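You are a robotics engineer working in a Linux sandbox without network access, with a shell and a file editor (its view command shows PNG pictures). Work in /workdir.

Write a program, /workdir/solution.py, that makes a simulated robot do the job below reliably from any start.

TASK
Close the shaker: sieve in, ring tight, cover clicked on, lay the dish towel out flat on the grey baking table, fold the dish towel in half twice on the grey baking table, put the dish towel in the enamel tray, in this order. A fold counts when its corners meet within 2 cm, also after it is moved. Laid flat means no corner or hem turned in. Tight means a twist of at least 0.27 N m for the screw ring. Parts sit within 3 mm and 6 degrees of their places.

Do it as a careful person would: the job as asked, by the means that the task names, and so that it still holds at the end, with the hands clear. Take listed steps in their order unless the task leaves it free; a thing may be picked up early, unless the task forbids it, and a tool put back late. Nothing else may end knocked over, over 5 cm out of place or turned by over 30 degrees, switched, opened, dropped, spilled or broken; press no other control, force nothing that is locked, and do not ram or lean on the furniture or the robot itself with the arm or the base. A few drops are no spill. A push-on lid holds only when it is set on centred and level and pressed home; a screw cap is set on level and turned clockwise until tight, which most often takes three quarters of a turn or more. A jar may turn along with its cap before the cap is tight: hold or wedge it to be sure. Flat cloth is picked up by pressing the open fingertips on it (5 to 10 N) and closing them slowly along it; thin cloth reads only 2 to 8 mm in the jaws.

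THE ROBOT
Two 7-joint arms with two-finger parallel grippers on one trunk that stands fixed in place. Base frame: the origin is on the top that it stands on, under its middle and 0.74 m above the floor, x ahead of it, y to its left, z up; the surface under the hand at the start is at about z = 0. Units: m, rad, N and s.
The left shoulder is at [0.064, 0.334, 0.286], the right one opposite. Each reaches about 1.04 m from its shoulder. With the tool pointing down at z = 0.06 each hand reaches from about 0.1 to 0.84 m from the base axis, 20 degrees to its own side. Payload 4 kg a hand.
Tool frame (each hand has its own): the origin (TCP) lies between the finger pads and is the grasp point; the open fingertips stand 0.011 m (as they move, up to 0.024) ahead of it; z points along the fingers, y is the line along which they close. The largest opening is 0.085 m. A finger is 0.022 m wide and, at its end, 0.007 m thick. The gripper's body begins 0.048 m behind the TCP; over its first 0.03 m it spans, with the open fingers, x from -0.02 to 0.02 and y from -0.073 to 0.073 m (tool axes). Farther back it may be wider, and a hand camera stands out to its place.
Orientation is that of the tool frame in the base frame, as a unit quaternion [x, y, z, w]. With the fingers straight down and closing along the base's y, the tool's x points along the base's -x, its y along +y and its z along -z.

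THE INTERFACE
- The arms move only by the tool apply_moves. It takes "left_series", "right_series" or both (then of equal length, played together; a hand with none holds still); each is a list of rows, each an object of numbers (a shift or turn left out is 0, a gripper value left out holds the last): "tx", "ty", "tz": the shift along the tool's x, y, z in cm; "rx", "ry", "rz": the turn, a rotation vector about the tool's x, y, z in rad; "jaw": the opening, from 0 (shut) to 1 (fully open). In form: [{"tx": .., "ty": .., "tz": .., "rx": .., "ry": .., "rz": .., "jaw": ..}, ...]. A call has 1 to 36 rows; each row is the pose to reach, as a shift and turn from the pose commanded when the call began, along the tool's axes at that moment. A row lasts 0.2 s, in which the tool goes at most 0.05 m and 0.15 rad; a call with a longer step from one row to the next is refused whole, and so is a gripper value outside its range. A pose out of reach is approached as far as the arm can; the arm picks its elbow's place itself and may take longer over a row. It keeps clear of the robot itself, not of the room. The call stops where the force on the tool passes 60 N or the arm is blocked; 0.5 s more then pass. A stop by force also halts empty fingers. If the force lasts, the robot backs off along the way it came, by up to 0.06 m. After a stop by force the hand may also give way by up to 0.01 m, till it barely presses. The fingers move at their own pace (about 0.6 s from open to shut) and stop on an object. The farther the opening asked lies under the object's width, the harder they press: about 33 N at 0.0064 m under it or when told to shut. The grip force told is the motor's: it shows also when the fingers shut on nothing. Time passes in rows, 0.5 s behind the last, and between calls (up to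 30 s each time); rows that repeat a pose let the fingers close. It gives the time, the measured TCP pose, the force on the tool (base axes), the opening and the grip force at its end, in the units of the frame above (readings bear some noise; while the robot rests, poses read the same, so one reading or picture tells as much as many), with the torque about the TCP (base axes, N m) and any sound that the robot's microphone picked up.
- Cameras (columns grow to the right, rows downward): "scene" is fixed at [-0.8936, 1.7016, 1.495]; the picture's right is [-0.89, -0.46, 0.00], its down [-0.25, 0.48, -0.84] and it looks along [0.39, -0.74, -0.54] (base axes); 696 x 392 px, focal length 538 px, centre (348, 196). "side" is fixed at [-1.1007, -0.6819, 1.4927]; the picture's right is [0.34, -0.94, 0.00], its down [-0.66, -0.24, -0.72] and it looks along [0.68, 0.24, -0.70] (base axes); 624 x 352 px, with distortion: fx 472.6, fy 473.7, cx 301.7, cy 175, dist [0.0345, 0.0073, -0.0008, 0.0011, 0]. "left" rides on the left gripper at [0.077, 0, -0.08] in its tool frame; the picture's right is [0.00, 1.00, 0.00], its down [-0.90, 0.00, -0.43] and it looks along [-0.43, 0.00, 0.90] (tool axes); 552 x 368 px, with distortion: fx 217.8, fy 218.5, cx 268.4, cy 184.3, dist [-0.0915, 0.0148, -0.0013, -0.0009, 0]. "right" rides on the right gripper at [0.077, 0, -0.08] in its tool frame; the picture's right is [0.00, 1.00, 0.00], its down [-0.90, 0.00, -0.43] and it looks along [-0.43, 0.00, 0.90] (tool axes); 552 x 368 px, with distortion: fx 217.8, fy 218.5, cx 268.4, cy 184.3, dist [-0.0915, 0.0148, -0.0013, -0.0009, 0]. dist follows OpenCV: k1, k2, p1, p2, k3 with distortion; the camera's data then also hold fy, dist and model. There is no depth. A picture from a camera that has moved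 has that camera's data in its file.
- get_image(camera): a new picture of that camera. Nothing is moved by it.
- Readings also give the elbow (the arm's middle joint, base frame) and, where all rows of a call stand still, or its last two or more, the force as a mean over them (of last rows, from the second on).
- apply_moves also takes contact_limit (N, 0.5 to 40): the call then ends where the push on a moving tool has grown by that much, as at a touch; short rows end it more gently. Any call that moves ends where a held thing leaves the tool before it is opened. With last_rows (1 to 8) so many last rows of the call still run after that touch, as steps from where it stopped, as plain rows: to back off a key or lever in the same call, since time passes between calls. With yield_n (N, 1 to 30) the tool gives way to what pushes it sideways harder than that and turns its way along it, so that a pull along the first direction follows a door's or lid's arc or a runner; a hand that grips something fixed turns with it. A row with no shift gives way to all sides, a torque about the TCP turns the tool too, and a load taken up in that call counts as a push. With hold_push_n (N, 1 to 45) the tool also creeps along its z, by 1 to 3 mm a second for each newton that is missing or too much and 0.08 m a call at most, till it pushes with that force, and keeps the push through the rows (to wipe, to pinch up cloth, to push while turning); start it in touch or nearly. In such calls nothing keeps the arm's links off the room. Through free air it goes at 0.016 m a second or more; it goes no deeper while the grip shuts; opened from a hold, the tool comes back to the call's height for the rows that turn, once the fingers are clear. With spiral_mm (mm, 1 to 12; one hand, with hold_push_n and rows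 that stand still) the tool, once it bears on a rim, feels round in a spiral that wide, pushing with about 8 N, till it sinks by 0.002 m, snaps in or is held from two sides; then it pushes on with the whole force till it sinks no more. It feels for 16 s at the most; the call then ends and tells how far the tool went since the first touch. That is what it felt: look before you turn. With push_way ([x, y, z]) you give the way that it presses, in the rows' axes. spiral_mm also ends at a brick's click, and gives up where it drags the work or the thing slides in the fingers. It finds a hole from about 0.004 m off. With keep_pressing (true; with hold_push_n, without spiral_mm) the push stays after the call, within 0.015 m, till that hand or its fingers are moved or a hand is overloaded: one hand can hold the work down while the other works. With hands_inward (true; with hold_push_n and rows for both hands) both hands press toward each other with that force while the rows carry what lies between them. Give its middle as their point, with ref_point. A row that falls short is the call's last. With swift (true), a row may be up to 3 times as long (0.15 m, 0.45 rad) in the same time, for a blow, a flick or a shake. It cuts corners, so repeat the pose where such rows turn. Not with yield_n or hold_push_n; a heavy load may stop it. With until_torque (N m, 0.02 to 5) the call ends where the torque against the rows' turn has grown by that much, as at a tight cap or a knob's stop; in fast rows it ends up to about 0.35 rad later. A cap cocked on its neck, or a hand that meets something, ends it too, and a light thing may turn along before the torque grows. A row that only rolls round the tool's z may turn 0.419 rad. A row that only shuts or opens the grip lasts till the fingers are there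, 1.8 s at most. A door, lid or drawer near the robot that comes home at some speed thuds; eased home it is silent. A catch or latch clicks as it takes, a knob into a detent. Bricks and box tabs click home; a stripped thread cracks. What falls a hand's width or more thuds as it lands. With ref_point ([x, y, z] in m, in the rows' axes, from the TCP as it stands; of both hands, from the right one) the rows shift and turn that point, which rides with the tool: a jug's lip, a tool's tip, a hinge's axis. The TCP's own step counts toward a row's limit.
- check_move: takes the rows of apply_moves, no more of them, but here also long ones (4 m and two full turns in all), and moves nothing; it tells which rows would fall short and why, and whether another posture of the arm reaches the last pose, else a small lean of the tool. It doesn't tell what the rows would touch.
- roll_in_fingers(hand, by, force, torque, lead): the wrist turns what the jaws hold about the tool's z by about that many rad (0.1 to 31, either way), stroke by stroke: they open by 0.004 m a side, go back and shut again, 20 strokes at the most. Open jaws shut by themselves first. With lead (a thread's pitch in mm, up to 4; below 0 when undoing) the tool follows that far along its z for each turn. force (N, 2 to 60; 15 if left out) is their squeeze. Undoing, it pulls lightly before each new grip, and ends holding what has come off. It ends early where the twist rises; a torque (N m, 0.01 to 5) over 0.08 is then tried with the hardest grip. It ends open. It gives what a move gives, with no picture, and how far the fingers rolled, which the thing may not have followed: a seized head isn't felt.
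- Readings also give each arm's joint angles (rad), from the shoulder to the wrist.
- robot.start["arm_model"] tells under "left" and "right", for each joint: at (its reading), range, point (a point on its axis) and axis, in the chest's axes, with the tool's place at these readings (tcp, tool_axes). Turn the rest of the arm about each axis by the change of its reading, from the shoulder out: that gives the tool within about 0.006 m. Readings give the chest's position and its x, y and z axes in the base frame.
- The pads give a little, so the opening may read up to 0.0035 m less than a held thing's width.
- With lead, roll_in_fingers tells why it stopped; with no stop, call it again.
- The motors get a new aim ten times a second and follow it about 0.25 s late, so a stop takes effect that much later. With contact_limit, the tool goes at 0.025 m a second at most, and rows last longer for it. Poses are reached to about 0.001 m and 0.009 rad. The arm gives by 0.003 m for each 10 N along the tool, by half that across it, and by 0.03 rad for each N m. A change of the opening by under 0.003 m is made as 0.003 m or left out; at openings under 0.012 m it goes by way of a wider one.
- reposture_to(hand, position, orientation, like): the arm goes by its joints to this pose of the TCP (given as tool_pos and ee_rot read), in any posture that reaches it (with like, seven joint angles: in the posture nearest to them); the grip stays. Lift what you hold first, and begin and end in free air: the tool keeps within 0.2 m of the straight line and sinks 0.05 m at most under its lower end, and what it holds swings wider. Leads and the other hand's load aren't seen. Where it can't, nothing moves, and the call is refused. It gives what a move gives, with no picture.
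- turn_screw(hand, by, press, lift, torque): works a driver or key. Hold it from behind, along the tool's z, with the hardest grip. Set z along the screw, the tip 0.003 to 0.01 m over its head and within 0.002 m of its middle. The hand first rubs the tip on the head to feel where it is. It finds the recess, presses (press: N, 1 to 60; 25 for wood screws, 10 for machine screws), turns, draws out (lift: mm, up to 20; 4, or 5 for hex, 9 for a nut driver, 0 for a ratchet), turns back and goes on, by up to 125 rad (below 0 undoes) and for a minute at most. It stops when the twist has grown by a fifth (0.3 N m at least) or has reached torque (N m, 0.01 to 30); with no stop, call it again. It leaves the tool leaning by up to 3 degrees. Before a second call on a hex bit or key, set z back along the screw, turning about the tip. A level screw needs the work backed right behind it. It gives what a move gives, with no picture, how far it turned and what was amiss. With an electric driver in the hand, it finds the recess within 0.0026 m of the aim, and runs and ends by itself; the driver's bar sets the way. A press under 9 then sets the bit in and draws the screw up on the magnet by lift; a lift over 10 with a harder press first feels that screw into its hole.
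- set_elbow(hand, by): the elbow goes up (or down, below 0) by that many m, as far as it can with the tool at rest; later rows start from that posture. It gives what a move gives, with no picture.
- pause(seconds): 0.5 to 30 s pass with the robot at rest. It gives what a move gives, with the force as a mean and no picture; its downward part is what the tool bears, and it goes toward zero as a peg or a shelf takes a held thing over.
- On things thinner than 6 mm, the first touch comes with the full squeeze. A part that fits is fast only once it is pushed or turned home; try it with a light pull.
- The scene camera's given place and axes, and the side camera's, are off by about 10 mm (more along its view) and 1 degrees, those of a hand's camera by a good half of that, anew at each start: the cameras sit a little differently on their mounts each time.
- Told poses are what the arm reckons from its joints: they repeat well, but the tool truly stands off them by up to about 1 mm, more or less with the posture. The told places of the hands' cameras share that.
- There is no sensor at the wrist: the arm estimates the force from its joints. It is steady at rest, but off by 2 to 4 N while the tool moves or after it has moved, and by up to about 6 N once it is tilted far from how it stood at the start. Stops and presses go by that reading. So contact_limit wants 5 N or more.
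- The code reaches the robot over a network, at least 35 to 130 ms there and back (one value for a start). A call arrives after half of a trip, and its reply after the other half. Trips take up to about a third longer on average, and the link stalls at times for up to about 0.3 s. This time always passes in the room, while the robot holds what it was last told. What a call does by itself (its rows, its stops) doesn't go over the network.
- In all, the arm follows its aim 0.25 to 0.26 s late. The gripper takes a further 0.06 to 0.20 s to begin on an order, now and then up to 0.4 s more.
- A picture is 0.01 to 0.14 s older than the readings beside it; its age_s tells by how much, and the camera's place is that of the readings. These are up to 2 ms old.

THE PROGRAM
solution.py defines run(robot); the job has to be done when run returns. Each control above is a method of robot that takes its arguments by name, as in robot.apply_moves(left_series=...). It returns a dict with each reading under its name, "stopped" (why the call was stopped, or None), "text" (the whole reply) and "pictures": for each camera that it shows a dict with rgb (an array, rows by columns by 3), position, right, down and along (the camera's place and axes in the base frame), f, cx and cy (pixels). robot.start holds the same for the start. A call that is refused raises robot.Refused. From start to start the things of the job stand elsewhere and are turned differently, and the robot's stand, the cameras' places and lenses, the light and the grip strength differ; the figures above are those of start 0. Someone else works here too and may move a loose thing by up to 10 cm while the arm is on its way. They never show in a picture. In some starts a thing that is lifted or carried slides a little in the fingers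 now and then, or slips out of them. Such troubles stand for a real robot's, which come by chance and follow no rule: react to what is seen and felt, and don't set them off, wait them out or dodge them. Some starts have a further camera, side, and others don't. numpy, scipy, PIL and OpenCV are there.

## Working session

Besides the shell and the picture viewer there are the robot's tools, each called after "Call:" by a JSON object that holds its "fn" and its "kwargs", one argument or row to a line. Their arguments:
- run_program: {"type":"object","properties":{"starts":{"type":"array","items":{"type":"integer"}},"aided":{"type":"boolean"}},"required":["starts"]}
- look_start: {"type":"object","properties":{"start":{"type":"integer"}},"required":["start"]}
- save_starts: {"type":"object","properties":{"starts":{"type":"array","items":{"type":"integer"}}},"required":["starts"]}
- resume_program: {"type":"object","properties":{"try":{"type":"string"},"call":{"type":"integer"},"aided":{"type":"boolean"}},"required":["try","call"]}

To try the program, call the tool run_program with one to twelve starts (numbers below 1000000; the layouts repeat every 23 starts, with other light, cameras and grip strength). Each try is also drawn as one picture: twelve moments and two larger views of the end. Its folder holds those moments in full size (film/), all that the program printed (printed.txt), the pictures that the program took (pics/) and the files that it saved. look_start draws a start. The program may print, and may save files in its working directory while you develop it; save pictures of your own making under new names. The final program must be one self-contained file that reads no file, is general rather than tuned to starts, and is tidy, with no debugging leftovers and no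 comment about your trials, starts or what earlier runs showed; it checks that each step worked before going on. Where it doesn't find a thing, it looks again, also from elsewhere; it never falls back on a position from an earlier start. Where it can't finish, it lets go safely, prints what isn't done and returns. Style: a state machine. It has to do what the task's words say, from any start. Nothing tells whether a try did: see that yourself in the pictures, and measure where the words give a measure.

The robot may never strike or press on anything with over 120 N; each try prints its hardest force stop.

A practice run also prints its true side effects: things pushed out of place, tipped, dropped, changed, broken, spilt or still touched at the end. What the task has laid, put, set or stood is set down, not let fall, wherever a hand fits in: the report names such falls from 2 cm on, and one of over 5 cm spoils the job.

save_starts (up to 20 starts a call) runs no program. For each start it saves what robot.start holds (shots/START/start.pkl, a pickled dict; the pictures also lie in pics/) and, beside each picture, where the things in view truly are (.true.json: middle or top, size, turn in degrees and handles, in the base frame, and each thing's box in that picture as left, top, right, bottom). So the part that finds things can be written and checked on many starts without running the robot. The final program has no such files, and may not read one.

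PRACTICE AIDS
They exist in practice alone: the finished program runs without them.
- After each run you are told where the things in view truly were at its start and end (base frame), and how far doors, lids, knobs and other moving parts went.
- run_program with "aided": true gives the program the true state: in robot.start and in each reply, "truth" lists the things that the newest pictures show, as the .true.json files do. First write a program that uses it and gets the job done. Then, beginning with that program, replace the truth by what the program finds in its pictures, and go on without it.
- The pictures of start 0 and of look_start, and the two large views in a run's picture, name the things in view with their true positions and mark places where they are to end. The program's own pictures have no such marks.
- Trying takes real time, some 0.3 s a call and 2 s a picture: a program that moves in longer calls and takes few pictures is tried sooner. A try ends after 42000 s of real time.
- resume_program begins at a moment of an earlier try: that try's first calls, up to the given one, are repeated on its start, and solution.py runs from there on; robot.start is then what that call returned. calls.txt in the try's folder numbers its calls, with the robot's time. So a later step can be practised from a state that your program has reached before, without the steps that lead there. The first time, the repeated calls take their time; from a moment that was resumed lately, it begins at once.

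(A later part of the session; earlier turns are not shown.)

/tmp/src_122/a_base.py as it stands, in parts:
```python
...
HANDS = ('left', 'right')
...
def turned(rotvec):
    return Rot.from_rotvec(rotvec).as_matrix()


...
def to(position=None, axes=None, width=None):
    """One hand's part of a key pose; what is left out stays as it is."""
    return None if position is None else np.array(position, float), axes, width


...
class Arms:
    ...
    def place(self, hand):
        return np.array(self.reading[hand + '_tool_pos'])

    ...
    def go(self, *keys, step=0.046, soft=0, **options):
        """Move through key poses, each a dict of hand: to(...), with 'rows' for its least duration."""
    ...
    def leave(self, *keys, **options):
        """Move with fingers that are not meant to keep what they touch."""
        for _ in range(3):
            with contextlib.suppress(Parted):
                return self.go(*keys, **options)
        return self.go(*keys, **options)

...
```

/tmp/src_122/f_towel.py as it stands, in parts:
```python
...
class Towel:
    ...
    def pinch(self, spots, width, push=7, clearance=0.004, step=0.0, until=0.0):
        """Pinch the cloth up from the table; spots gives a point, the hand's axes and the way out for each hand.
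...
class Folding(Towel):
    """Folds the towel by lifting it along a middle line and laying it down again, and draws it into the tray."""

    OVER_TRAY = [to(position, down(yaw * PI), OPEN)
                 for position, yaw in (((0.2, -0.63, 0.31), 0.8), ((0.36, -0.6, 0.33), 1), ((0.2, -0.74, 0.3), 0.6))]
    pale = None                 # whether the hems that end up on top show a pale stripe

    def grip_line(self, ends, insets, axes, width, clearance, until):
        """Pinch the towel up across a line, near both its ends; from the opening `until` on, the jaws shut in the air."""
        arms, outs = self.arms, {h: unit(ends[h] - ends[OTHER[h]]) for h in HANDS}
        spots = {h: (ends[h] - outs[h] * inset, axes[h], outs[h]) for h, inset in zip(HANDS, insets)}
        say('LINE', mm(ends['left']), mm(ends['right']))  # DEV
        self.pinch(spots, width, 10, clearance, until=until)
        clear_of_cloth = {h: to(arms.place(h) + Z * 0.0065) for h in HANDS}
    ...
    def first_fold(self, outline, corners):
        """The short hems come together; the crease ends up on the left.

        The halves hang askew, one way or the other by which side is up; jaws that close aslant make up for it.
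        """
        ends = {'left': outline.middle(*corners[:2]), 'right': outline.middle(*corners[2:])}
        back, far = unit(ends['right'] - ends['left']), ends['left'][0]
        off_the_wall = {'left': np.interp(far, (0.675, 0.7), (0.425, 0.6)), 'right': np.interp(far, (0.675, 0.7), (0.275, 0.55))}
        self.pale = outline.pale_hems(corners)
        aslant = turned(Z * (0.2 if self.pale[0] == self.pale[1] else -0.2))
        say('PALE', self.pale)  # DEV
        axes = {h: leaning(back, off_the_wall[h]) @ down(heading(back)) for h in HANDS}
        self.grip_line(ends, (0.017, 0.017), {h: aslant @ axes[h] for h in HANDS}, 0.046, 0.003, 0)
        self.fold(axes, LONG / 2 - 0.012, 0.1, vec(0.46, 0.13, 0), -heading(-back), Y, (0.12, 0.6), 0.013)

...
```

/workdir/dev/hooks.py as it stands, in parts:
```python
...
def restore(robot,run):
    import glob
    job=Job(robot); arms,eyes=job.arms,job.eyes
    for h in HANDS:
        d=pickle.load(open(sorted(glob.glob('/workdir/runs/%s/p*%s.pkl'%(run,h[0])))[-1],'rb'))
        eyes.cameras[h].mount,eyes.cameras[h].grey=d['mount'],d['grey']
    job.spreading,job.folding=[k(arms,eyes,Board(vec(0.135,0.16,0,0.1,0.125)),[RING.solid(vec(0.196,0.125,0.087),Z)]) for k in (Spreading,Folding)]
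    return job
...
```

View /tmp/m.png

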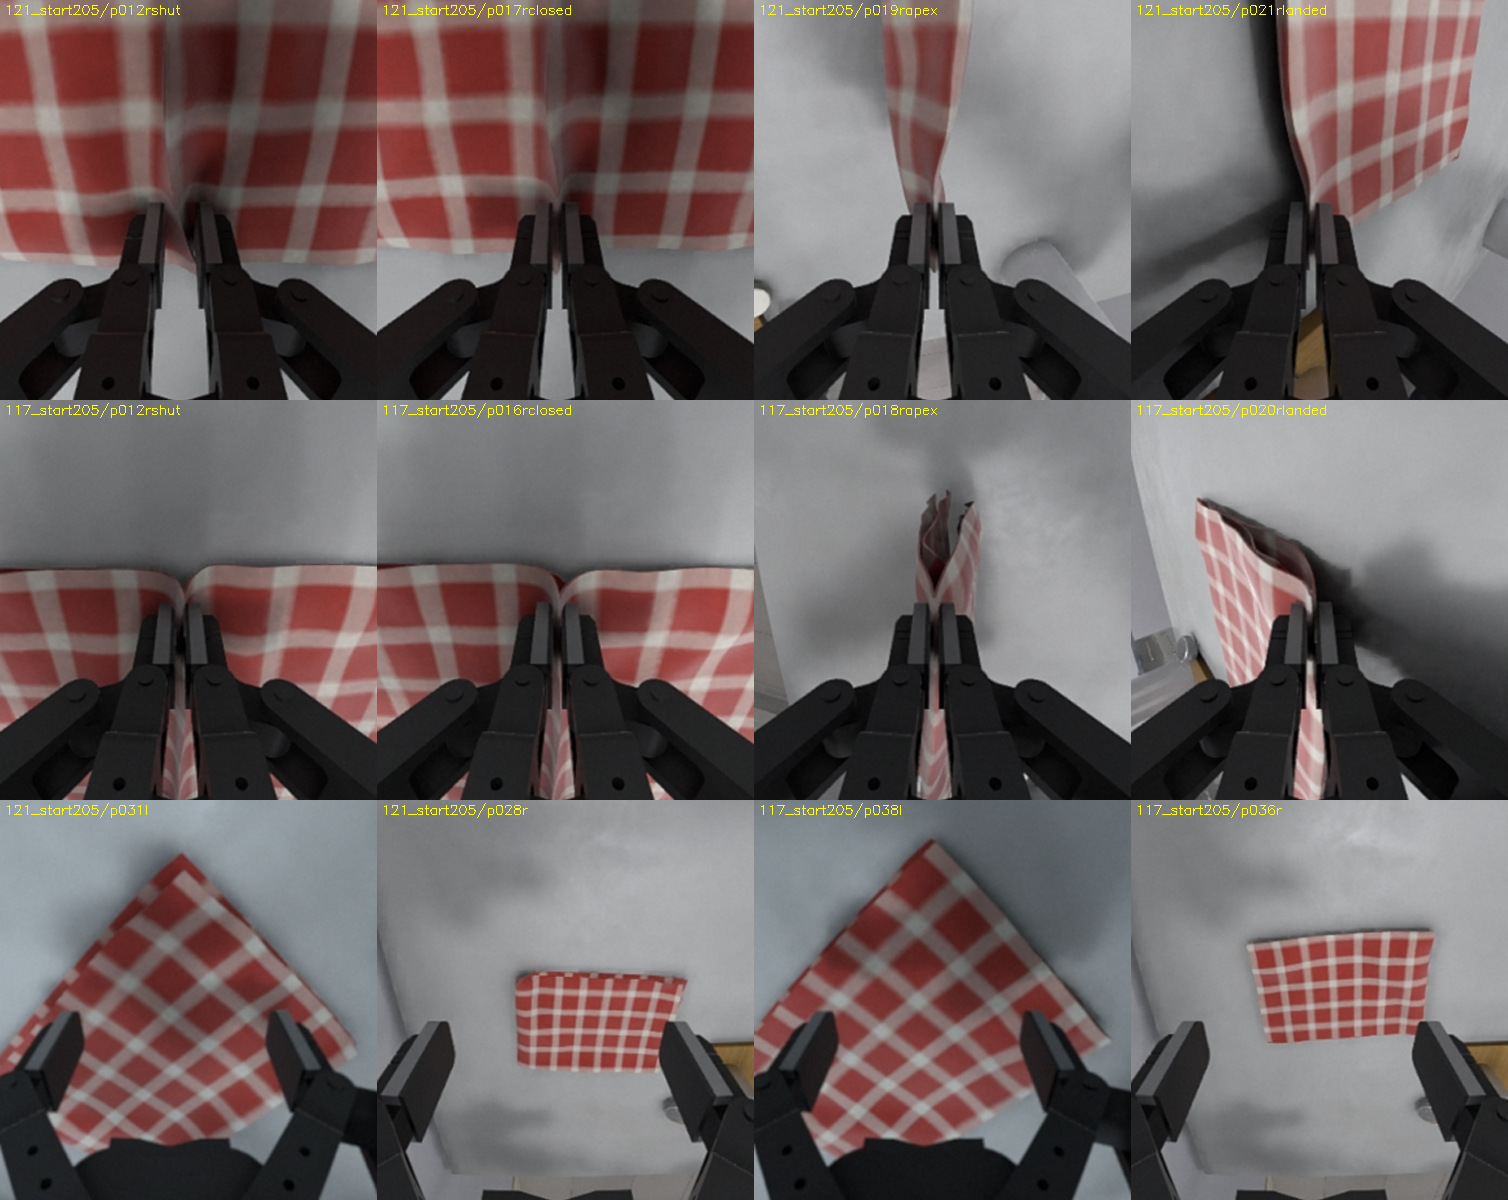

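```bash
cd /workdir; cat > dev/first.py <<'E'
"per first fold: corners (far-right, far-left, near-left, near-right) by stage"
import sys,re,numpy as np
def cs(l): return np.array([[int(v) for v in p.split()] for p in re.findall(r'\(([-\d ]+)\)',l)])
for d in sys.argv[1:]:
    L=open(d+'/log.txt').read().split('\n'); on=False
    for i,l in enumerate(L):
        if l.startswith('GAPS') and '(' in l: c=cs(l); tag=l.split()[1]
        if l.startswith('STATE first fold'): order=[np.argmax(c@w_) for w_ in((1,-1,0),(1,1,0),(-1,1,0),(-1,-1,0))]; on=True; out=[d[5:].replace('start',''),''.join(map(str,order)),'z',c[order,2].tolist()]
        if on and l.startswith('PALE'): out.append(''.join('TF'['False' in w] for w in l.split()[1:] if 'True' in w or 'False' in w))
        if on and l.startswith('GAPS') and '(' in l:
            q=c[order]
            if tag=='apex': out+=['| apex z',q[:,2].tolist(),'y',(q[:,1]-q[:,1].min()).tolist(),'dx',[int(q[1,0]-q[0,0]),int(q[2,0]-q[3,0])]]
            if tag=='landed': out+=['| lower short',[int(q[1,1]-q[0,1]),int(q[2,1]-q[3,1])],'dx',[int(q[1,0]-q[0,0]),int(q[2,0]-q[3,0])],'z',q[:,2].tolist()]; print(*[str(o).replace(', ',' ') for o in out]); on=False
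        if l.startswith('FAILED'): on=False
E
python3 dev/first.py runs/11[0-3]_start2* runs/119_start2*; diff /tmp/src_113/f_towel.py /tmp/src_119/f_towel.py | sed -n 1,140p | cut -c1-200 | grep -n -i "shift\|aside\|drift" 
```

```text
110_211 0123 z [1 3 6 1] | apex z [29 27 31 31] y [0 46 46 17] dx [5 2] | lower short [1 4] dx [7 -2] z [4 1 1 3]
111_200 3210 z [3 2 4 3] | apex z [29 26 32 34] y [0 34 35 5] dx [2 6] | lower short [-1 -2] dx [0 -2] z [6 1 1 4]
111_201 0123 z [1 1 8 1] | apex z [28 27 32 29] y [0 24 10 5] dx [7 10] | lower short [3 3] dx [12 12] z [5 1 1 1]
111_202 3210 z [6 2 5 1] | apex z [28 23 34 32] y [3 30 38 0] dx [5 5] | lower short [0 4] dx [3 3] z [16 11 1 3]
111_202 0123 z [11 5 12 1] | apex z [34 28 39 39] y [0 42 70 61] dx [6 3] | lower short [2 12] dx [4 -5] z [19 8 1 1]
111_204 3210 z [12 1 3 1] | apex z [32 26 32 31] y [0 13 52 20] dx [1 4] | lower short [-2 19] dx [-4 14] z [13 1 1 1]
111_205 3210 z [7 1 1 10] | apex z [37 31 33 32] y [0 50 43 18] dx [5 -1] | lower short [2 4] dx [-2 -3] z [10 2 7 12]
111_206 0123 z [1 1 3 5] | apex z [27 26 31 36] y [0 17 48 8] dx [5 -5] | lower short [1 7] dx [2 5] z [12 11 1 7]
111_207 0123 z [5 8 9 1] | apex z [30 33 32 33] y [0 53 37 15] dx [-5 6] | lower short [18 4] dx [-10 6] z [11 1 1 1]
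111_208 0123 z [3 5 1 1] | apex z [32 33 31 31] y [0 47 44 30] dx [-1 5] | lower short [1 4] dx [3 5] z [12 1 1 1]
111_209 0123 z [10 3 2 1] | apex z [34 31 29 30] y [0 39 35 31] dx [1 -5] | lower short [-1 5] dx [2 -4] z [12 1 1 2]
111_209 0123 z [10 1 1 1] | apex z [28 26 29 36] y [0 20 14 12] dx [4 5] | lower short [0 1] dx [5 5] z [13 1 3 1]
111_210 0123 z [1 1 6 1] | apex z [32 31 32 29] y [0 12 36 30] dx [-11 4] | lower short [1 5] dx [-2 4] z [3 1 1 2]
111_211 0123 z [5 1 2 4] | apex z [30 31 32 37] y [0 24 21 2] dx [-3 -1] | lower short [6 2] dx [-1 2] z [15 8 1 3]
113_200 0123 z [5 4 6 1] | apex z [33 30 29 33] y [0 39 28 24] dx [-2 -1] | lower short [3 5] dx [0 1] z [12 8 1 2]
113_201 3210 z [1 1 6 3] | apex z [28 36 31 32] y [5 39 42 0] dx [0 5] | lower short [9 1] dx [-1 0] z [8 6 1 7]
113_202 3210 z [6 5 1 1] | apex z [31 32 33 26] y [0 44 30 21] dx [1 6] | lower short [3 7] dx [-2 5] z [9 2 5 8]
113_204 0123 z [5 2 4 1] | apex z [31 27 29 32] y [0 13 31 14] dx [4 2] | lower short [-1 2] dx [5 2] z [7 1 1 3]
113_205 3210 z [1 1 1 1] | apex z [30 26 33 34] y [0 26 15 9] dx [4 0] | lower short [2 10] dx [2 0] z [3 3 16 16]
113_206 0123 z [1 3 3 1] | apex z [30 30 26 33] y [7 27 36 0] dx [0 8] | lower short [1 -3] dx [2 0] z [9 9 1 3]
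113_207 0123 z [11 9 9 1] | apex z [33 33 33 29] y [0 62 45 37] dx [0 -1] | lower short [16 11] dx [-10 0] z [15 1 1 1]
113_209 3210 z [5 2 9 1] | apex z [33 30 30 29] y [0 22 33 1] dx [-6 -5] | lower short [3 7] dx [-7 -6] z [8 1 8 9]
113_209 2301 z [4 1 1 7] | apex z [32 27 32 37] y [9 18 40 0] dx [1 -6] | lower short [2 7] dx [2 -2] z [5 3 1 8]
119_200 3210 z [4 16 1 16]  | apex z [30 35 32 33] y [2 30 9 0] dx [3 5] | lower short [7 3] dx [4 -4] z [8 1 13 19]
119_201 3210 z [5 1 8 1]  | apex z [34 28 33 27] y [12 40 46 0] dx [-12 4] | lower short [-4 23] dx [-8 8] z [7 6 1 3]
119_201 0123 z [8 4 8 3]  | apex z [30 32 30 34] y [0 29 33 0] dx [-7 -8] | lower short [2 0] dx [1 -8] z [11 1 1 7]
119_202 3210 z [7 1 2 14]  | apex z [30 25 31 33] y [0 19 42 7] dx [6 1] | lower short [-1 2] dx [0 -7] z [15 5 1 13]
119_202 0123 z [2 4 5 1]  | apex z [33 34 30 29] y [0 23 26 11] dx [-4 5] | lower short [9 7] dx [4 2] z [2 1 1 2]
119_203 0123 z [3 4 1 1]  | apex z [30 32 29 29] y [0 32 18 14] dx [-12 -4] | lower short [15 3] dx [-19 -3] z [2 1 1 2]
119_204 3210 z [1 1 1 1]  | apex z [34 32 40 28] y [1 18 0 0] dx [-3 6] | lower short [1 9] dx [-1 1] z [2 1 9 10]
119_205 3210 z [4 1 1 1]  | apex z [30 25 30 34] y [0 32 33 28] dx [3 -2] | lower short [-2 5] dx [-4 -5] z [6 1 3 3]
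119_205 1032 z [7 1 3 1]  | apex z [28 29 31 31] y [0 24 32 25] dx [0 -1] | lower short [1 1] dx [-3 -4] z [10 5 1 3]
119_206 3210 z [1 1 5 8]  | apex z [32 27 34 28] y [0 17 17 4] dx [-1 2] | lower short [0 8] dx [0 -9] z [3 1 1 14]
119_207 3210 z [5 7 1 2]  | apex z [32 27 32 30] y [0 31 23 22] dx [3 7] | lower short [-1 20] dx [-3 -3] z [8 1 16 18]
119_208 0123 z [3 1 1 1]  | apex z [34 29 28 29] y [0 10 40 27] dx [4 0] | lower short [-2 4] dx [3 1] z [5 2 1 2]
119_208 3210 z [8 7 6 1]  | apex z [34 33 30 31] y [0 51 47 31] dx [1 -2] | lower short [-2 3] dx [-3 -7] z [10 1 1 2]
119_209 3210 z [9 14 2 3]  | apex z [32 31 29 29] y [0 50 48 20] dx [4 -1] | lower short [-2 5] dx [-3 -8] z [16 1 1 5]
119_210 3210 z [9 1 11 6]  | apex z [34 30 30 28] y [0 36 17 0] dx [-8 -1] | lower short [-2 6] dx [-3 -6] z [15 6 5 9]
119_211 3210 z [4 1 1 3]  | apex z [33 26 40 30] y [0 32 10 9] dx [0 1] | lower short [-2 22] dx [-6 0] z [5 2 16 19]
119_211 2301 z [4 1 1 1]  | apex z [30 27 29 37] y [0 27 15 12] dx [9 3] | lower short [0 -1] dx [13 7] z [6 2 5 4]
```

```bash
cd /workdir; grep -n "GAPS\|STATE\|RECT\|STAGGER\|TRAY\|INSIDE" runs/122_start205/log.txt | cut -c1-200 | tail -22; sed -n '/STATE put away/,$p' runs/122_start205/log.txt | grep apply | cut -c1-160; ls runs/122_start205/*.png | tail -8
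```

```text
7:STATE second fold call 3 t 304.9
19:GAPS shut (308 -98 13) (307 -93 12) (607 -101 1) (604 -101 3) 01:5 32:3 03:296 12:300 02:299 13:297 0.45
24:GAPS closed (308 -98 12) (307 -94 11) (608 -99 1) (606 -99 3) 01:4 32:2 03:298 12:301 02:300 13:299 0.45
26:GAPS apex (294 -231 24) (296 -231 22) (293 -261 22) (293 -264 41) 01:2 32:19 03:37 12:30 02:30 13:38 0.08
28:GAPS landed (302 -91 1) (303 -110 2) (307 -113 15) (305 -97 11) 01:19 32:16 03:12 12:13 02:26 13:15 0.26
31:STATE find tray call 23 t 331.6
34:TRAY [0.182, -0.641, 0.0] 28 0.7228
35:STATE inspect quarter call 25 t 336.2
39:GAPS survey (302 -91 1) (303 -111 2) (307 -114 15) (305 -98 11) 01:20 32:16 03:12 12:13 02:27 13:15 0.27
40:RECT [[304, -118], [549, -128], [558, 46], [318, 59]] sides [245, 174, 240, 178] bulge 6 skew 5 blunt [6, 9, 5, 6]
46:STAGGER left 16 [[306, -98], [306, -110], [311, -114]] [304, -118, 0] [[0.081, 0.997, 0.0], [0.999, -0.041, 0.0]]
47:STATE put away call 33 t 356.7
64:STATE put away call 49 t 373.4
68:GAPS shut (326 -84 2) (322 -102 1) (319 -110 23) (323 -82 19) 01:18 32:28 03:17 12:23 02:34 13:26 0.25
70:GAPS towed (132 -729 12) (128 -740 8) (143 -752 39) (130 -724 38) 01:12 32:30 03:26 12:36 02:37 13:34 0.24
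73:STATE inspect tray call 57 t 389.8
76:TRAY [0.179, -0.641, 0.0] 28 0.6584
77:GAPS survey (96 -746 5) (99 -764 5) (108 -774 12) (102 -755 15) 01:18 32:20 03:14 12:15 02:31 13:13 0.26
78:INSIDE -0.017
79:RECT [[106, -775], [300, -639], [207, -497], [13, -628]] sides [238, 171, 234, 174] bulge 12 skew 8 blunt [5, 0, 2, 3]
83:STAGGER right 19 [[93, -760], [107, -773], [107, -773]] [106, -775, 0] [[-0.533, 0.846, 0.0], [0.819, 0.574, 0.0]]
86:STATE take out call 63 t 399.2
34 apply t=359.0(1) l [0.4691, 0.4502, 0.2504] F[-1.9, -3.5, 2.4] w0.0851 g0
35 apply t=362.4(2) r [0.3267, -0.1235, 0.0636] F[0.5, 0.3, 0.9] w0.0000 g30
36 apply t=363.3(0) r [0.3098, -0.1409, 0.0314] F[2.1, 2.3, 0.9] w0.0000 g30
37 apply t=364.7(1) r [0.3104, -0.141, 0.0262] F[-0.8, 1.1, 0.9] w0.0000 g30
38 apply t=365.4(0) r [0.3101, -0.1407, 0.0613] F[-0.8, 1.9, -0.6] w0.0000 g31
40 apply t=366.5(0) r [0.3288, -0.0844, 0.0631] F[-1.5, -1.1, 1.9] w0.0000 g31
41 apply t=367.4(2) r [0.3109, -0.1011, 0.0312] F[1.7, 2.1, 1.9] w0.0000 g30
42 apply t=368.8(4) r [0.3111, -0.1011, 0.028] F[-2.2, 0.8, 6.0] w0.0000 g30
43 apply t=369.5(3) r [0.3111, -0.1012, 0.0621] F[-1.0, 1.3, -0.9] w0.0000 g30
45 apply t=370.3(0) r [0.3286, -0.0777, 0.0638] F[-1.8, 0.1, 0.8] w0.0000 g30
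46 apply t=371.3(2) r [0.3107, -0.0963, 0.0313] F[1.7, 1.7, -1.7] w0.0000 g31
47 apply t=372.6(5) r [0.3113, -0.0955, 0.0281] F[-0.5, -0.2, 6.6] w0.0000 g31
48 apply t=373.4(2) r [0.3113, -0.096, 0.0612] F[-0.7, 0.4, 0.0] w0.0000 g31
50 apply t=376.8(2) r [0.3241, -0.0949, 0.086] F[-1.2, 0.8, -1.2] w0.0564 g0
51 apply t=377.8(1) r [0.3245, -0.0953, 0.0256] F[-0.7, 1.6, 1.5] w0.0564 g0
52 apply t=380.3(12) r [0.3229, -0.0929, 0.0271] F[0.7, 2.5, 9.2] w0.0083 g23
54 apply t=386.6(38) r [0.1363, -0.7353, 0.0422] F[-1.3, 1.9, 10.9] w0.0043 g38
56 apply t=388.8(12) r [0.1361, -0.7359, 0.0438] F[-0.8, 1.1, -0.2] w0.0304 g0
57 apply t=389.8(4) r [0.1354, -0.7326, 0.0975] F[0.3, 1.2, 0.0] w0.0304 g0
58 apply t=391.9(1) r [0.2001, -0.6306, 0.3113] F[-1.7, 1.0, -1.6] w0.0851 g0
60 apply t=395.2(2) r [0.1193, -0.7004, 0.0638] F[-0.8, 2.3, 1.0] w0.0851 g0
62 apply t=398.0(1) r [0.2019, -0.6302, 0.3112] F[-0.1, 0.4, -0.7] w0.0851 g0
63 apply t=399.2(0) l [0.4694, 0.4494, 0.2501] F[-1.9, -3.5, 2.5] w0.0403 g0 r [0.2019, -0.6303, 0.311] F[0.1, 0.7, -0.6] w0.0396 g0
runs/122_start205/p028map.png
runs/122_start205/p028r.png
runs/122_start205/p031l.png
runs/122_start205/p053rshut.png
runs/122_start205/p055rtowed.png
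runs/122_start205/p059map.png
runs/122_start205/p059r.png
runs/122_start205/p061r.png
```

```bash
cd /workdir; diff /tmp/src_119/f_towel.py src/f_towel.py | cut -c1-210
```

```text
43a44,49
> def inward_ways(corners, index):
>     """The ways from a rectangle's corner along its short side and along its long one."""
>     sides = corners[[index - 1, (index + 1) % 4]] - corners[index]
>     return unit(sides[np.argsort(norm(sides))])
> 
> 
164c170
<     def pinch(self, spots, width, push=7, clearance=0.004, step=0.0):
---
>     def pinch(self, spots, width, push=7, clearance=0.004, step=0.0, until=0.0):
167a174
>         The jaws close from `width` `until` that opening.
169c176
<         arms, widths = self.arms, [width] * 3 + list(np.arange(width - 0.01, 0.012, -0.01)) + [0]
---
>         arms, widths = self.arms, [width] * 3 + list(np.arange(width - 0.01, max(until + 0.004, 0.012), -0.01)) + [until]
413,414c420,421
<     def grip_line(self, ends, insets, axes, width, clearance, thinnest):
<         """Pinch the towel up across a line, near both its ends; the right hand's jaws have to read more than `thinnest`."""
---
>     def grip_line(self, ends, insets, axes, width, clearance, until):
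>         """Pinch the towel up across a line, near both its ends; from the opening `until` on, the jaws shut in the air."""
418c425
<         self.pinch(spots, width, 10, clearance)
---
>         self.pinch(spots, width, 10, clearance, until=until)
422c429
<         arms.leave(clear_of_cloth, {'rows': 1}, {**{h: to(width=0) for h in HANDS}, 'rows': 4})
---
>         arms.leave(clear_of_cloth, {**{h: to(clear_of_cloth[h][0] + Z * 0.003, width=0) for h in HANDS}, 'rows': 4})
429c436
<         self.check_layers({'left': THINNEST, 'right': thinnest}, 0.009)
---
>         self.check_layers(dict.fromkeys(HANDS, THINNEST), 0.009)
445c452,455
<         """Lift the gripped line, turn it, and lay the towel down along `way`, dragging it, till the line is at `end`."""
---
>         """Lift the gripped line, turn it, and lay the towel down along `way`, dragging it, till the line is at `end`.
> 
>         The hands lean ahead by the first of `leans` as the hems touch down, and by the second in the end.
>         """
450c460
<         def both(place, z, share, turn=turn):
---
>         def both(place, z, lean, turn=turn):
452,453c462
<             return {h: holding(at_height(place + spin @ (held[h] - middle), z), leaning(way, lean * share) @ spin @ axes[h], 0)
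<                     for h, lean in zip(HANDS, leans)}
---
>             return {h: holding(at_height(place + spin @ (held[h] - middle), z), leaning(way, lean) @ spin @ axes[h], 0) for h in HANDS}
457c466
<                 *[both(middle + (start - middle) * u, depth + 0.028, 0.2 * u, turn * u) for u in shares], soft=3)
---
>                 *[both(middle + (start - middle) * u, depth + 0.028, leans[0] * u, turn * u) for u in shares], soft=3)
461c470
<         arms.go(*[both(start + way * along, up, np.interp(along / (run - 0.015), (0.3, 1), (0.2, 1))) for along, up in steps], soft=3)
---
>         arms.go(*[both(start + way * along, up, np.interp(along / (run - 0.015), (0.3, 1), leans)) for along, up in steps], soft=3)
464,483c473,474
< 
<     def slip_off(self, way, *hands):
<         """Open hands that have laid a crease down along `way`, and draw them back from it."""
<         self.arms.leave({**{h: holding(at_height(self.tip(h), 0.018), self.arms.axes(h), 0.025) for h in hands}, 'rows': 2})
<         self.arms.leave({h: holding(self.tip(h) + way * 0.035 + Z * 0.057, leaning(way, -0.3) @ self.arms.axes(h)) for h in hands})
< 
<     def draw_taut(self, way, inset=0.115, pull=0.03, push=6):
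<         """The left fingers press on the hems while the right hand, which holds the crease, takes the slack out of all layers."""
<         arms, axes = self.arms, down(heading(way) - PI / 2)
<         spot = self.tip('right') - way * inset + axes[:, 0] * 0.005
<         self.slip_off(way, 'left')
<         self.approach({'left': holding(at_height(spot, 0.05), axes, 0)})
<         arms.leave({'left': holding(at_height(spot, 0.007), axes)})
<         arms.call('apply_moves', left_series=[{}] * 4, hold_push_n=push, keep_pressing=True)
<         snap(self.eyes, 'pressed', ['left'])  # DEV
<         with contextlib.suppress(Parted):
<             arms.move('right', to(arms.place('right') + way * pull), step=0.005)
<         snap(self.eyes, 'taut', ['left'])  # DEV
<         self.slip_off(way, 'right')
<         arms.leave({'left': to(arms.place('left') + Z * 0.05)})
---
>         arms.leave({**{h: holding(at_height(self.tip(h), 0.018), arms.axes(h), 0.025) for h in HANDS}, 'rows': 2})
>         arms.leave({h: holding(self.tip(h) + way * 0.035 + Z * 0.057, leaning(way, -0.3) @ arms.axes(h)) for h in HANDS})
490,491c481
<         landing = Y * 0.0025    # the lower half loses twice as much as it is laid down
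<         ends = {'left': outline.middle(*corners[:2]) - landing, 'right': outline.middle(*corners[2:]) - landing}
---
>         ends = {'left': outline.middle(*corners[:2]), 'right': outline.middle(*corners[2:])}
498,500c488,489
<         self.grip_line(ends, (0.017, 0.017), {h: aslant @ axes[h] for h in HANDS}, 0.046, 0.003, THINNEST)
<         self.fold(axes, LONG / 2 - 0.012, 0.1, vec(0.46, 0.13, 0), -heading(-back), Y, (0.6, 0.6), 0.013)
<         self.slip_off(Y, *HANDS)
---
>         self.grip_line(ends, (0.017, 0.017), {h: aslant @ axes[h] for h in HANDS}, 0.046, 0.003, 0)
>         self.fold(axes, LONG / 2 - 0.012, 0.1, vec(0.46, 0.13, 0), -heading(-back), Y, (0.12, 0.6), 0.013)
503c492
<         """The long hems come together; the new crease ends up on the right."""
---
>         """The long hems come together; the four corners end up on the right, toward the robot."""
505c494
<         yaw, way = heading(ends['left'] - ends['right']), unit(vec(0.1, -1, 0))
---
>         yaw, way = heading(ends['right'] - ends['left']), unit(vec(0.1, 1, 0))
508,510c497,498
<         self.grip_line(ends, (0.017, 0.025), axes, 0.052, 0.006, FOUR_LAYERS)
<         self.fold(axes, SHORT / 2 - 0.015, 0.13, vec(0.44, -0.09, 0), wrapped(heading(way) - PI / 2 - yaw), way, (0.7, 0.9), 0.009)
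<         self.draw_taut(way)
---
>         self.grip_line(ends, (0.017, 0.025), axes, 0.052, 0.006, 0.013)
>         self.fold(axes, SHORT / 2 - 0.02, 0.13, vec(0.44, 0.04, 0), wrapped(heading(way) + PI / 2 - yaw), way, (1.3, 0.8), 0.009)
514,515c502,503
<         corner, out, sides = corners[index], outward(corners)[index], corners[[index - 1, (index + 1) % 4]] - corners[index]
<         ways, axes = unit(sides[np.argsort(norm(sides))]), off_shoulder(hand, corner - out * 0.077) @ down(heading(out) + PI)
---
>         corner, out, ways = corners[index], outward(corners)[index], inward_ways(corners, index)
>         axes = off_shoulder(hand, corner - out * 0.077) @ down(heading(out) + PI)
524a513,522
>     def feel_top(self, hand, point, axes, inside):
>         """The height of the cloth under the shut fingertips; they come from inside, so that they turn no tip over."""
>         arms = self.arms
>         self.approach({hand: holding(point + inside * 0.025 + Z * 0.04, axes, 0)})
>         arms.leave({hand: holding(point + inside * 0.008 + Z * 0.01, axes)}, {hand: holding(point + Z * 0.007, axes)})
>         arms.call('apply_moves', **{hand + '_series': [{}] * 4}, hold_push_n=6)
>         top = self.tip(hand)
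>         arms.leave({hand: to(arms.place(hand) + Z * 0.035)})
>         return top
> 
539,540c537,538
<         trail = tray.axes @ turned(Z * np.interp(heading(tray.axes[:, 0]), (-0.2, 0), (0.76, 0.65)))[:, 0]
<         first, last = tip + back * 0.225, tray.centre - tray.axes @ (0.089, 0.056, 0) + trail * 0.2
---
>         trail = tray.axes @ turned(Z * np.interp(heading(tray.axes[:, 0]), (-0.2, 0), (0.86, 0.75)))[:, 0]
>         first, last = at_height(tip + back * 0.225, 0), tray.centre - tray.axes @ (0.08, 0.06, 0) + trail * 0.2
547c545
<         """Grip all layers at the corner where the creases meet, and tow the towel over the table into the tray."""
---
>         """Grip the four corners, so that they cannot part, and tow the towel over the table into the tray."""
549,554c547,552
<         tip, out = corners[index], outward(corners)[index]
<         axes = pinch_axes('right', tip, out, 0.3)
<         self.pinch({'right': (tip - out * 0.0255, axes, out)}, 0.065, 8, 0.008, step=0.0048)
<         self.check_layers({'right': FOUR_LAYERS + 0.0005}, 0.018)
<         keys = [holding(at_height(tip - out * 0.01, 0.021), axes, 0)]
<         points, ways = self.tow_path(tip, unit(corners[index - 2] - tip), tray)
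---
>         out, (across, along) = outward(corners)[index], inward_ways(corners, index)
>         axes = down(heading(across))
>         self.pinch({'right': (corners[index] + along * 0.02 + across * 0.024, axes, -along)}, 0.056, 8, 0.008, step=0.0044)
>         self.check_layers({'right': FOUR_LAYERS}, 0.018)
>         keys = [holding(at_height(self.tip('right') + out * 0.015, 0.021), axes, 0)]
>         points, ways = self.tow_path(self.tip('right') + out * 0.025, -out, tray)
```

```bash
cd /workdir; sed -n '/def grip_line/,/def corner_gap/p' /tmp/src_113/f_towel.py | cut -c1-200; grep -h PALE runs/119_start2*/log.txt | tr '\n' ';'
```

```text
    def grip_line(self, ends, insets, axes, width, clearance, thinnest, until=0.0):
        """Pinch the towel up across a line, near both its ends; the jaws are pressed down `until` that opening.

        The right hand's jaws have to read more than `thinnest`.
        """
        arms, outs = self.arms, {h: unit(ends[h] - ends[OTHER[h]]) for h in HANDS}
        spots = {h: (ends[h] - outs[h] * inset, axes[h], outs[h]) for h, inset in zip(HANDS, insets)}
        say('LINE', mm(ends['left']), mm(ends['right']))  # DEV
        self.pinch(spots, width, 10, clearance, until=until)
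        clear_of_cloth = {h: to(arms.place(h) + Z * 0.0065) for h in HANDS}
        with contextlib.suppress(Parted):
            arms.go(clear_of_cloth)     # this mostly takes the push off
        arms.leave(clear_of_cloth, {'rows': 1}, {**{h: to(width=0) for h in HANDS}, 'rows': 4})
        snap(self.eyes, 'closed')  # DEV
        again = {h: spots[h] for h in HANDS if arms.width(h) < THINNEST}
        if again:
            say('AGAIN', list(again))  # DEV
            self.release(*again)
            self.pinch(again, 0.04, 10, clearance)
        self.check_layers({'left': THINNEST, 'right': thinnest}, 0.009)

    def centred(self, ends, axes, width):
        """The ends of the upper layer's middle line, from close by.

        At the crease it lies halfway between the edges. At the hems, where the lower layer may stick out, a stripe shows it.
        """
        along = unit(ends['left'] - ends['right'])
        across = np.cross(Z, along)
        self.approach({h: to(ends[h] - along * SIDE[h] * 0.017 + Z * 0.09, axes, width) for h in HANDS})
        (middle, stripe), (other_middle, other_stripe) = (
            Plan([self.eyes.look(h)], ends[h], (0.22, 0.1), self.red_things, 0.004).section(ends[h], across, -along * SIDE[h]) for h in HANDS)
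        say('CENTRED', mm(list(ends.values())), np.round(vec(middle, stripe, other_middle, other_stripe) * 1000, 1))  # DEV
        return {'left': ends['left'] + across * middle, 'right': ends['right'] + across * (other_stripe + middle - stripe)}

    def fold(self, axes, depth, drag, end, turn, way, leans, lowest):
        """Lift the gripped line, turn it, and lay the towel down along `way`, dragging it, till the line is at `end`."""
        arms, run = self.arms, depth + drag
        held = {h: arms.place(h) + arms.axes(h)[:, 2] * tip_ahead(0) for h in HANDS}
        middle, start = sum(held.values()) / 2, end - way * run

        def both(place, z, share, turn=turn, width=0, back=0.0):
            spin, tilts = turned(Z * turn), {h: leaning(way, lean * share) for h, lean in zip(HANDS, leans)}
            return {h: holding(at_height(place + spin @ (point - middle), z) + tilts[h][:, 2] * back, tilts[h] @ spin @ axes[h], width)
                    for h, point in held.items()}

        shares = np.linspace(0, 1, 2 + int(abs(turn) / 0.4))
        arms.go(both(middle, depth * 0.8, 0, 0),
                *[both(middle + (start - middle) * u, depth + 0.028, 0.2 * u, turn * u) for u in shares], soft=3)
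        self.check_hold(*HANDS)
        snap(self.eyes, 'apex', ['right'])  # DEV
        steps = trailing(depth, run - 0.015) + [(run, lowest)]
        arms.go(*[both(start + way * along, up, np.interp(along / (run - 0.015), (0.3, 1), (0.2, 1))) for along, up in steps], soft=3)
        self.check_hold(*HANDS)
        snap(self.eyes, 'landed', ['right'])  # DEV
        arms.leave({**both(end, 0.018, 1, width=0.025), 'rows': 2})
        arms.leave(both(end + way * 0.01, 0.02, 0.6, width=None, back=0.06))

    def first_fold(self, outline, corners):
        """The short hems come together; the crease ends up on the left.

        The halves hang askew, one way or the other by which side is up; jaws that close aslant make up for it.
        """
        ends = {'left': outline.middle(*corners[:2]), 'right': outline.middle(*corners[2:])}
        back, far = unit(ends['right'] - ends['left']), ends['left'][0]
        off_the_wall = {'left': np.interp(far, (0.675, 0.7), (0.425, 0.6)), 'right': np.interp(far, (0.675, 0.7), (0.275, 0.55))}
        aslant = turned(Z * -0.2 * outline.face(corners))
        say('FACE', outline.face(corners))  # DEV
        axes = {h: leaning(back, off_the_wall[h]) @ down(heading(back)) for h in HANDS}
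        self.grip_line(ends, (0.017, 0.017), {h: aslant @ axes[h] for h in HANDS}, 0.046, 0.003, THINNEST)
        self.fold(axes, LONG / 2 - 0.012, 0.1, vec(0.46, 0.13, 0), -heading(-back), Y, (0.6, 0.6), 0.013)

    def second_fold(self, outline, corners, firmly):
        """The long hems come together; the new crease ends up on the right.

        The layers nest best if the jaws shut the last bit in the air; pressed down to the end, they grip more surely.
        """
        ends = dict(zip(HANDS, sorted((outline.middle(*corners[:2]), outline.middle(*corners[2:])), key=lambda end: -end[1])))
        yaw, way = heading(ends['left'] - ends['right']), unit(vec(0.1, -1, 0))
        ends = self.centred(ends, down(yaw), 0.052)
        axes = dict.fromkeys(HANDS, down(yaw))
        self.grip_line(ends, (0.017, 0.025), axes, 0.052, 0.006, FOUR_LAYERS, until=0 if firmly else 0.013)
        self.fold(axes, SHORT / 2 - 0.015, 0.13, vec(0.44, -0.09, 0), wrapped(heading(way) - PI / 2 - yaw), way, (0.7, 0.9), 0.009)

    def corner_gap(self, corners):
PALE [0.0, 1.0];PALE [0.0, 1.0];PALE [1.0, 1.0];PALE [0.0, 1.0];PALE [1.0, 1.0];PALE [1.0, 1.0];PALE [0.0, 1.0];PALE [0.0, 1.0];PALE [1.0, 0.0];PALE [0.0, 1.0];PALE [0.0, 1.0];PALE [1.0, 1.0];PALE [0.0, 1.0];PALE [0.0, 1.0];PALE [0.0, 1.0];PALE [0.0, 1.0];PALE [0.0, 0.0];
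```

```bash
cd /workdir; ls runs | cut -c1-3 | uniq -c | tail -32 | tr '\n' ' '; echo; python3 dev/first.py runs/09[5-9]_start* runs/10[0-9]_start* 2>&1 | cut -c1-140 | tail -50; grep -c FACE runs/1[01]*_start20[12]/log.txt | tr '\n' ' '; ls /tmp | grep src_
```

```text
      1 091       1 092       1 093       1 094       1 095       1 096       1 097       1 098       1 099       6 100      12 101       1 102       1 103       1 104       1 105       1 106       1 107       1 108       1 109       1 110      12 111      12 112      12 113       1 114       1 115       1 116       1 117      12 118      12 119       1 120       1 121       1 122 
100_100 3210 z [16 1 1 1] | apex z [39 27 40 36] y [0 27 16 13] dx [11 11] | lower short [-8 16] dx [12 18] z [18 4 7 1]
100_107 0123 z [3 16 8 1] | apex z [30 40 30 40] y [0 27 18 10] dx [-20 -10] | lower short [17 -3] dx [-18 -18] z [6 1 1 3]
100_107 0123 z [11 13 5 1] | apex z [33 47 33 42] y [0 32 14 10] dx [-24 -8] | lower short [16 5] dx [-16 -6] z [19 1 1 2]
100_109 0123 z [1 15 1 2] | apex z [30 38 33 37] y [9 26 21 0] dx [-22 -12] | lower short [14 1] dx [-23 -12] z [2 1 1 7]
100_120 0123 z [3 14 2 7] | apex z [31 35 28 30] y [0 25 37 8] dx [-14 -2] | lower short [13 6] dx [-18 -9] z [8 1 1 8]
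101_201 0123 z [6 1 3 1] | apex z [29 37 31 33] y [9 12 28 0] dx [-13 -12] | lower short [2 3] dx [-7 -10] z [15 11 3 2]
101_202 3210 z [8 3 1 8] | apex z [30 23 33 33] y [0 25 37 4] dx [12 7] | lower short [-2 2] dx [5 3] z [12 1 6 12]
101_205 3210 z [6 1 2 1] | apex z [29 24 35 31] y [0 20 40 14] dx [9 3] | lower short [-1 4] dx [4 -3] z [8 1 1 1]
101_206 0123 z [2 2 4 1] | apex z [27 31 31 36] y [0 12 18 0] dx [-10 -8] | lower short [6 2] dx [-6 -8] z [8 1 1 3]
101_208 0123 z [6 1 1 1] | apex z [28 27 32 32] y [1 4 19 0] dx [-7 -10] | lower short [2 3] dx [-5 -7] z [8 3 1 1]
101_210 3210 z [5 1 7 8] | apex z [30 26 38 30] y [0 26 31 9] dx [10 9] | lower short [2 7] dx [4 1] z [7 2 1 17]
101_210 3210 z [1 1 7 5] | apex z [30 24 38 29] y [4 12 27 0] dx [11 7] | lower short [-2 11] dx [7 1] z [5 2 18 27]
101_211 0123 z [1 3 6 1] | apex z [31 30 30 28] y [0 44 38 11] dx [-11 -15] | lower short [0 4] dx [-6 -15] z [2 1 1 3]
runs/101_start201/log.txt:0 runs/101_start202/log.txt:0 runs/111_start201/log.txt:1 runs/111_start202/log.txt:2 runs/113_start201/log.txt:1 runs/113_start202/log.txt:1 runs/119_start201/log.txt:0 runs/119_start202/log.txt:0 src_067
src_068
src_075
src_078
src_086
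src_093
src_095
src_100
src_101
src_111
src_112
src_113
src_114
src_118
src_119
src_122
```

```bash
cd /workdir; python3 - <<'E'
import re
p='src/f_towel.py'; s=open(p).read()
s=s.replace("aslant = turned(Z * (0.2 if self.pale[0] == self.pale[1] else -0.2))","aslant = turned(Z * (0.165 if self.pale[0] == self.pale[1] else -0.11))")
s=s.replace("""        self.pinch(spots, width, 10, clearance, until=until)
        clear_of_cloth = {h: to(arms.place(h) + Z * 0.0065) for h in HANDS}
        with contextlib.suppress(Parted):
            arms.go(clear_of_cloth)     # this mostly takes the push off
        arms.leave(clear_of_cloth, {**{h: to(clear_of_cloth[h][0] + Z * 0.003, width=0) for h in HANDS}, 'rows': 4})
""","""        self.pinch(spots, width, 10, clearance, until=until)
        clear_of_cloth = {h: to(arms.place(h) + Z * (0.0025 if until else 0.0065)) for h in HANDS}
        with contextlib.suppress(Parted):
            arms.go(clear_of_cloth)     # this mostly takes the push off
        arms.leave(clear_of_cloth, {**{h: to(width=0) for h in HANDS}, 'rows': 4})
""")
s=s.replace("self.grip_line(ends, (0.017, 0.025), axes, 0.052, 0.006, 0.013)","self.grip_line(ends, (0.017, 0.025), axes, 0.052, 0.006, self.until)")
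s=s.replace("way, (1.3, 0.8), 0.009)","way, (0.16, 0.8), 0.01)")
s=s.replace("    pale = None                 # whether","    until = 0\n    pale = None                 # whether")
s=s.replace("tray.centre - tray.axes @ (0.08, 0.06, 0)","tray.centre - tray.axes @ (0.062, 0.06, 0)")
open(p,'w').write(s)
E
cat > dev/t.py <<'E'
def run(robot):
    n=int(open('/workdir/dev/n').read()); open('/workdir/dev/n','w').write(str(n+1))
    job=restore(robot,'113_start205'); job.folding.pale=np.array([False,True])
    job.folding.until=(0,0.013,0.009)[n]
    job.stop=('take out','inspect','untangle') if n==0 else ('find tray','inspect','untangle')
    job.states['inspect quarter']=job.states['inspect quarter']._replace(on_failure='put away')
    job.run('inspect half')
E
echo 0 > dev/n; python3 dev/build.py dev/t.py; python3 dev/lint.py | head
```

```text
CALL 2156 cv2.line(im, (int(q[1]), int(q[0])), (int(r[1]), int(r[0])), (255, 255, 255) if tip.angle < 1.9 else (0, 0, 0)
unused: ['feel_top', 'peek', 'setup']
```

Call:
{"fn": "resume_program", "kwargs": {
  "try": "113_start205",
  "call": 185,
  "aided": true
}}

```text
start 205: the program crashed; ended at 347 s after 31 calls; force stops 0; side effects: none; picture: runs/123_start205/film.png
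truly, at the start (base frame, m): sieve top middle [0.265, 0.21, 0.018], turned 12.0 degrees; screw ring middle [0.094, 0.227, 0.02], turned -133.0 degrees; dust cover middle [0.1, 0.054, 0.016], turned -85.0 degrees; dish towel middle [0.18, -0.188, 0.027], its own corners [[0.28, -0.267, 0.001], [0.147, -0.192, 0.001], [0.008, -0.181, 0.008], [0.27, -0.231, 0.032]], 16% lying open; grey baking table top [0.33, -0.23, 0.0], turned 90.0 degrees; towel tray top [0.182, -0.64, 0.004], turned -63.0 degrees; enamel tray middle [0.182, -0.64, 0.014], turned -63.0 degrees
truly, at the end (base frame, m): sieve top middle [0.265, 0.21, 0.018], turned 12.0 degrees; screw ring middle [0.094, 0.227, 0.02], turned -133.0 degrees; dust cover middle [0.1, 0.054, 0.016], turned -85.0 degrees; dish towel middle [0.473, -0.06, 0.009], its own corners [[0.307, -0.097, 0.008], [0.539, -0.039, 0.001], [0.476, -0.224, 0.003], [0.309, -0.103, 0.008]], 35% lying open; grey baking table top [0.33, -0.23, 0.0], turned 90.0 degrees; towel tray top [0.182, -0.64, 0.004], turned -63.0 degrees; shaker can middle [0.195, 0.125, 0.055], turned -90.0 degrees; small drying board middle [0.135, 0.16, 0.006], turned -90.0 degrees
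truly, parts that move: pink mailer left back ear turns from 90 (shut) to 0 (open) degrees: 0 at the start, 0 to 0 on the way, 0 at the end; pink mailer left lid wing turns from 90 (shut) to 0 (open) degrees: 0 at the start, 0 to 0 on the way, 0 at the end; pink mailer back wall turns from 90 (shut) to 0 (open) degrees: -0 at the start, -0 to -0 on the way, -0 at the end; pink mailer left outer wall turns from 90 (shut) to 0 (open) degrees: 0 at the start, 0 to 0 on the way, 0 at the end; pink mailer lid turns from 90 (shut) to 0 (open) degrees: -0 at the start, -0 to -0 on the way, -0 at the end; pink mailer left inner wall turns from 90 (shut) to 0 (open) degrees: 0 at the start, 0 to 0 on the way, 0 at the end; pink mailer tuck flap turns from 90 (shut) to 0 (open) degrees: -0 at the start, -0 to -0 on the way, -0 at the end; pink mailer left front ear turns from 90 (shut) to 0 (open) degrees: -0 at the start, -0 to -0 on the way, -0 at the end
inspect quarter, at 345 s: the corners do not meet
Traceback (most recent call last):
  File "solution.py", line 2190, in run
    job.run('inspect half')
    ~~~~~~~^^^^^^^^^^^^^^^^
  File "solution.py", line 1969, in run
    name = state.action()
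  File "solution.py", line 2101, in put_away
    self.folding.put_away(self.corners, self.tray)
    ~~~~~~~~~~~~~~~~~~~~~^^^^^^^^^^^^^^^^^^^^^^^^^
  File "solution.py", line 1888, in put_away
    arms, index = self.arms, np.argmin(corners @ (1, 1, 0))
                                       ~~~~~~~~^~~~~~~~~~~
TypeError: unsupported operand type(s) for @: 'NoneType' and 'tuple'
```

Call:
{"fn": "resume_program", "kwargs": {
  "try": "113_start205",
  "call": 185,
  "aided": true
}}

```text
start 205: the program ran to its end; ended at 336 s after 22 calls; force stops 0; side effects: none; picture: runs/124_start205/film.png
truly, at the start (base frame, m): sieve top middle [0.265, 0.21, 0.018], turned 12.0 degrees; screw ring middle [0.094, 0.227, 0.02], turned -133.0 degrees; dust cover middle [0.1, 0.054, 0.016], turned -85.0 degrees; dish towel middle [0.18, -0.188, 0.027], its own corners [[0.28, -0.267, 0.001], [0.147, -0.192, 0.001], [0.008, -0.181, 0.008], [0.27, -0.231, 0.032]], 16% lying open; grey baking table top [0.33, -0.23, 0.0], turned 90.0 degrees; towel tray top [0.182, -0.64, 0.004], turned -63.0 degrees; enamel tray middle [0.182, -0.64, 0.014], turned -63.0 degrees
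truly, at the end (base frame, m): sieve top middle [0.265, 0.21, 0.018], turned 12.0 degrees; screw ring middle [0.094, 0.227, 0.02], turned -133.0 degrees; dust cover middle [0.1, 0.054, 0.016], turned -85.0 degrees; dish towel middle [0.427, -0.032, 0.004], its own corners [[0.302, -0.084, 0.001], [0.306, -0.103, 0.004], [0.3, -0.104, 0.005], [0.303, -0.098, 0.007]], 26% lying open; grey baking table top [0.33, -0.23, 0.0], turned 90.0 degrees; towel tray top [0.182, -0.64, 0.004], turned -63.0 degrees; shaker can middle [0.195, 0.125, 0.055], turned -90.0 degrees; small drying board middle [0.135, 0.16, 0.006], turned -90.0 degrees
truly, parts that move: pink mailer left back ear turns from 90 (shut) to 0 (open) degrees: 0 at the start, 0 to 0 on the way, 0 at the end; pink mailer left lid wing turns from 90 (shut) to 0 (open) degrees: 0 at the start, 0 to 0 on the way, 0 at the end; pink mailer back wall turns from 90 (shut) to 0 (open) degrees: -0 at the start, -0 to -0 on the way, -0 at the end; pink mailer left outer wall turns from 90 (shut) to 0 (open) degrees: 0 at the start, 0 to 0 on the way, 0 at the end; pink mailer lid turns from 90 (shut) to 0 (open) degrees: -0 at the start, -0 to -0 on the way, -0 at the end; pink mailer left inner wall turns from 90 (shut) to 0 (open) degrees: 0 at the start, 0 to 0 on the way, 0 at the end; pink mailer tuck flap turns from 90 (shut) to 0 (open) degrees: -0 at the start, -0 to -0 on the way, -0 at the end; pink mailer left front ear turns from 90 (shut) to 0 (open) degrees: -0 at the start, -0 to -0 on the way, -0 at the end
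```

```bash
cd /workdir; python3 dev/gather.py runs/12[34]_*;  grep "GAPS\|STATE\|RECT\|STAGGER\|TRAY\|INSIDE\|FAIL" runs/123_start205/log.txt | cut -c1-200 | tail -16
```

```text
123_start205 3210 short y 2 10 lower-upper x 2 1
   shut    in [22, 21, 19, 22] dy [2, -2, -8, -3] F[-1.4, 1.3, 11.2] w0.0026
   closed  in [22, 21, 17, 20] dy [1, -2, -2, 4] F[-1.3, 0.3, -0.9] w0.0026
   apex    z  [-23, 0, -18, -25] F[0.2, 1.3, -0.1] w0.0026
   landed  y  [-104, 0, -190, -110] x [-3, -181, -225, 0] F[1.0, -0.4, 2.6] w0.0026
124_start205 3210 short y 2 10 lower-upper x 2 1
   shut    in [16, 15, 23, 24] dy [3, 0, -6, -4] F[1.4, 1.9, 8.9] w0.0129
   closed  in [17, 15, 21, 23] dy [2, -1, -10, -4] F[-0.6, 2.5, 2.4] w0.0033
   apex    z  [-7, 0, -7, -9] F[-0.2, 2.0, 0.3] w0.0033
   landed  y  [-5, 0, -2, -19] x [-2, 0, -6, 0] F[1.2, 0.2, 1.8] w0.0033
STATE inspect half call 0 t 301.2
GAPS survey (285 -96 16) (286 -86 16) (623 -100 3) (621 -102 3) 01:10 32:2 03:336 12:337 02:338 13:335 0.52
RECT [[278, -96], [624, -101], [625, 142], [282, 141]] sides [346, 243, 343, 237] bulge 7 skew 2 blunt [10, 2, 3, 0]
STATE second fold call 3 t 304.9
GAPS shut (307 -99 15) (305 -94 13) (602 -102 1) (599 -100 3) 01:5 32:4 03:292 12:297 02:295 13:294 0.45
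GAPS closed (305 -92 15) (303 -88 14) (602 -102 1) (599 -101 3) 01:4 32:3 03:294 12:299 02:297 13:296 0.44
GAPS apex (301 -208 26) (542 -89 19) (500 -236 1) (289 -240 24) 01:268 32:212 03:34 12:153 02:202 13:294 0.21
GAPS landed (307 -96 8) (539 -39 1) (476 -224 4) (309 -103 8) 01:239 32:206 03:7 12:195 02:212 13:238 0.34
STATE find tray call 22 t 335.7
TRAY [0.179, -0.641, 0.0] 28 0.722
STATE inspect quarter call 24 t 340.1
GAPS survey (307 -97 8) (539 -39 1) (476 -224 3) (309 -103 8) 01:239 32:206 03:6 12:195 02:211 13:238 0.35
GAPS survey (307 -97 8) (539 -39 1) (476 -224 3) (309 -103 8) 01:239 32:206 03:6 12:195 02:211 13:238 0.35
FAILED inspect quarter the corners do not meet
STATE put away call 31 t 347.1
```

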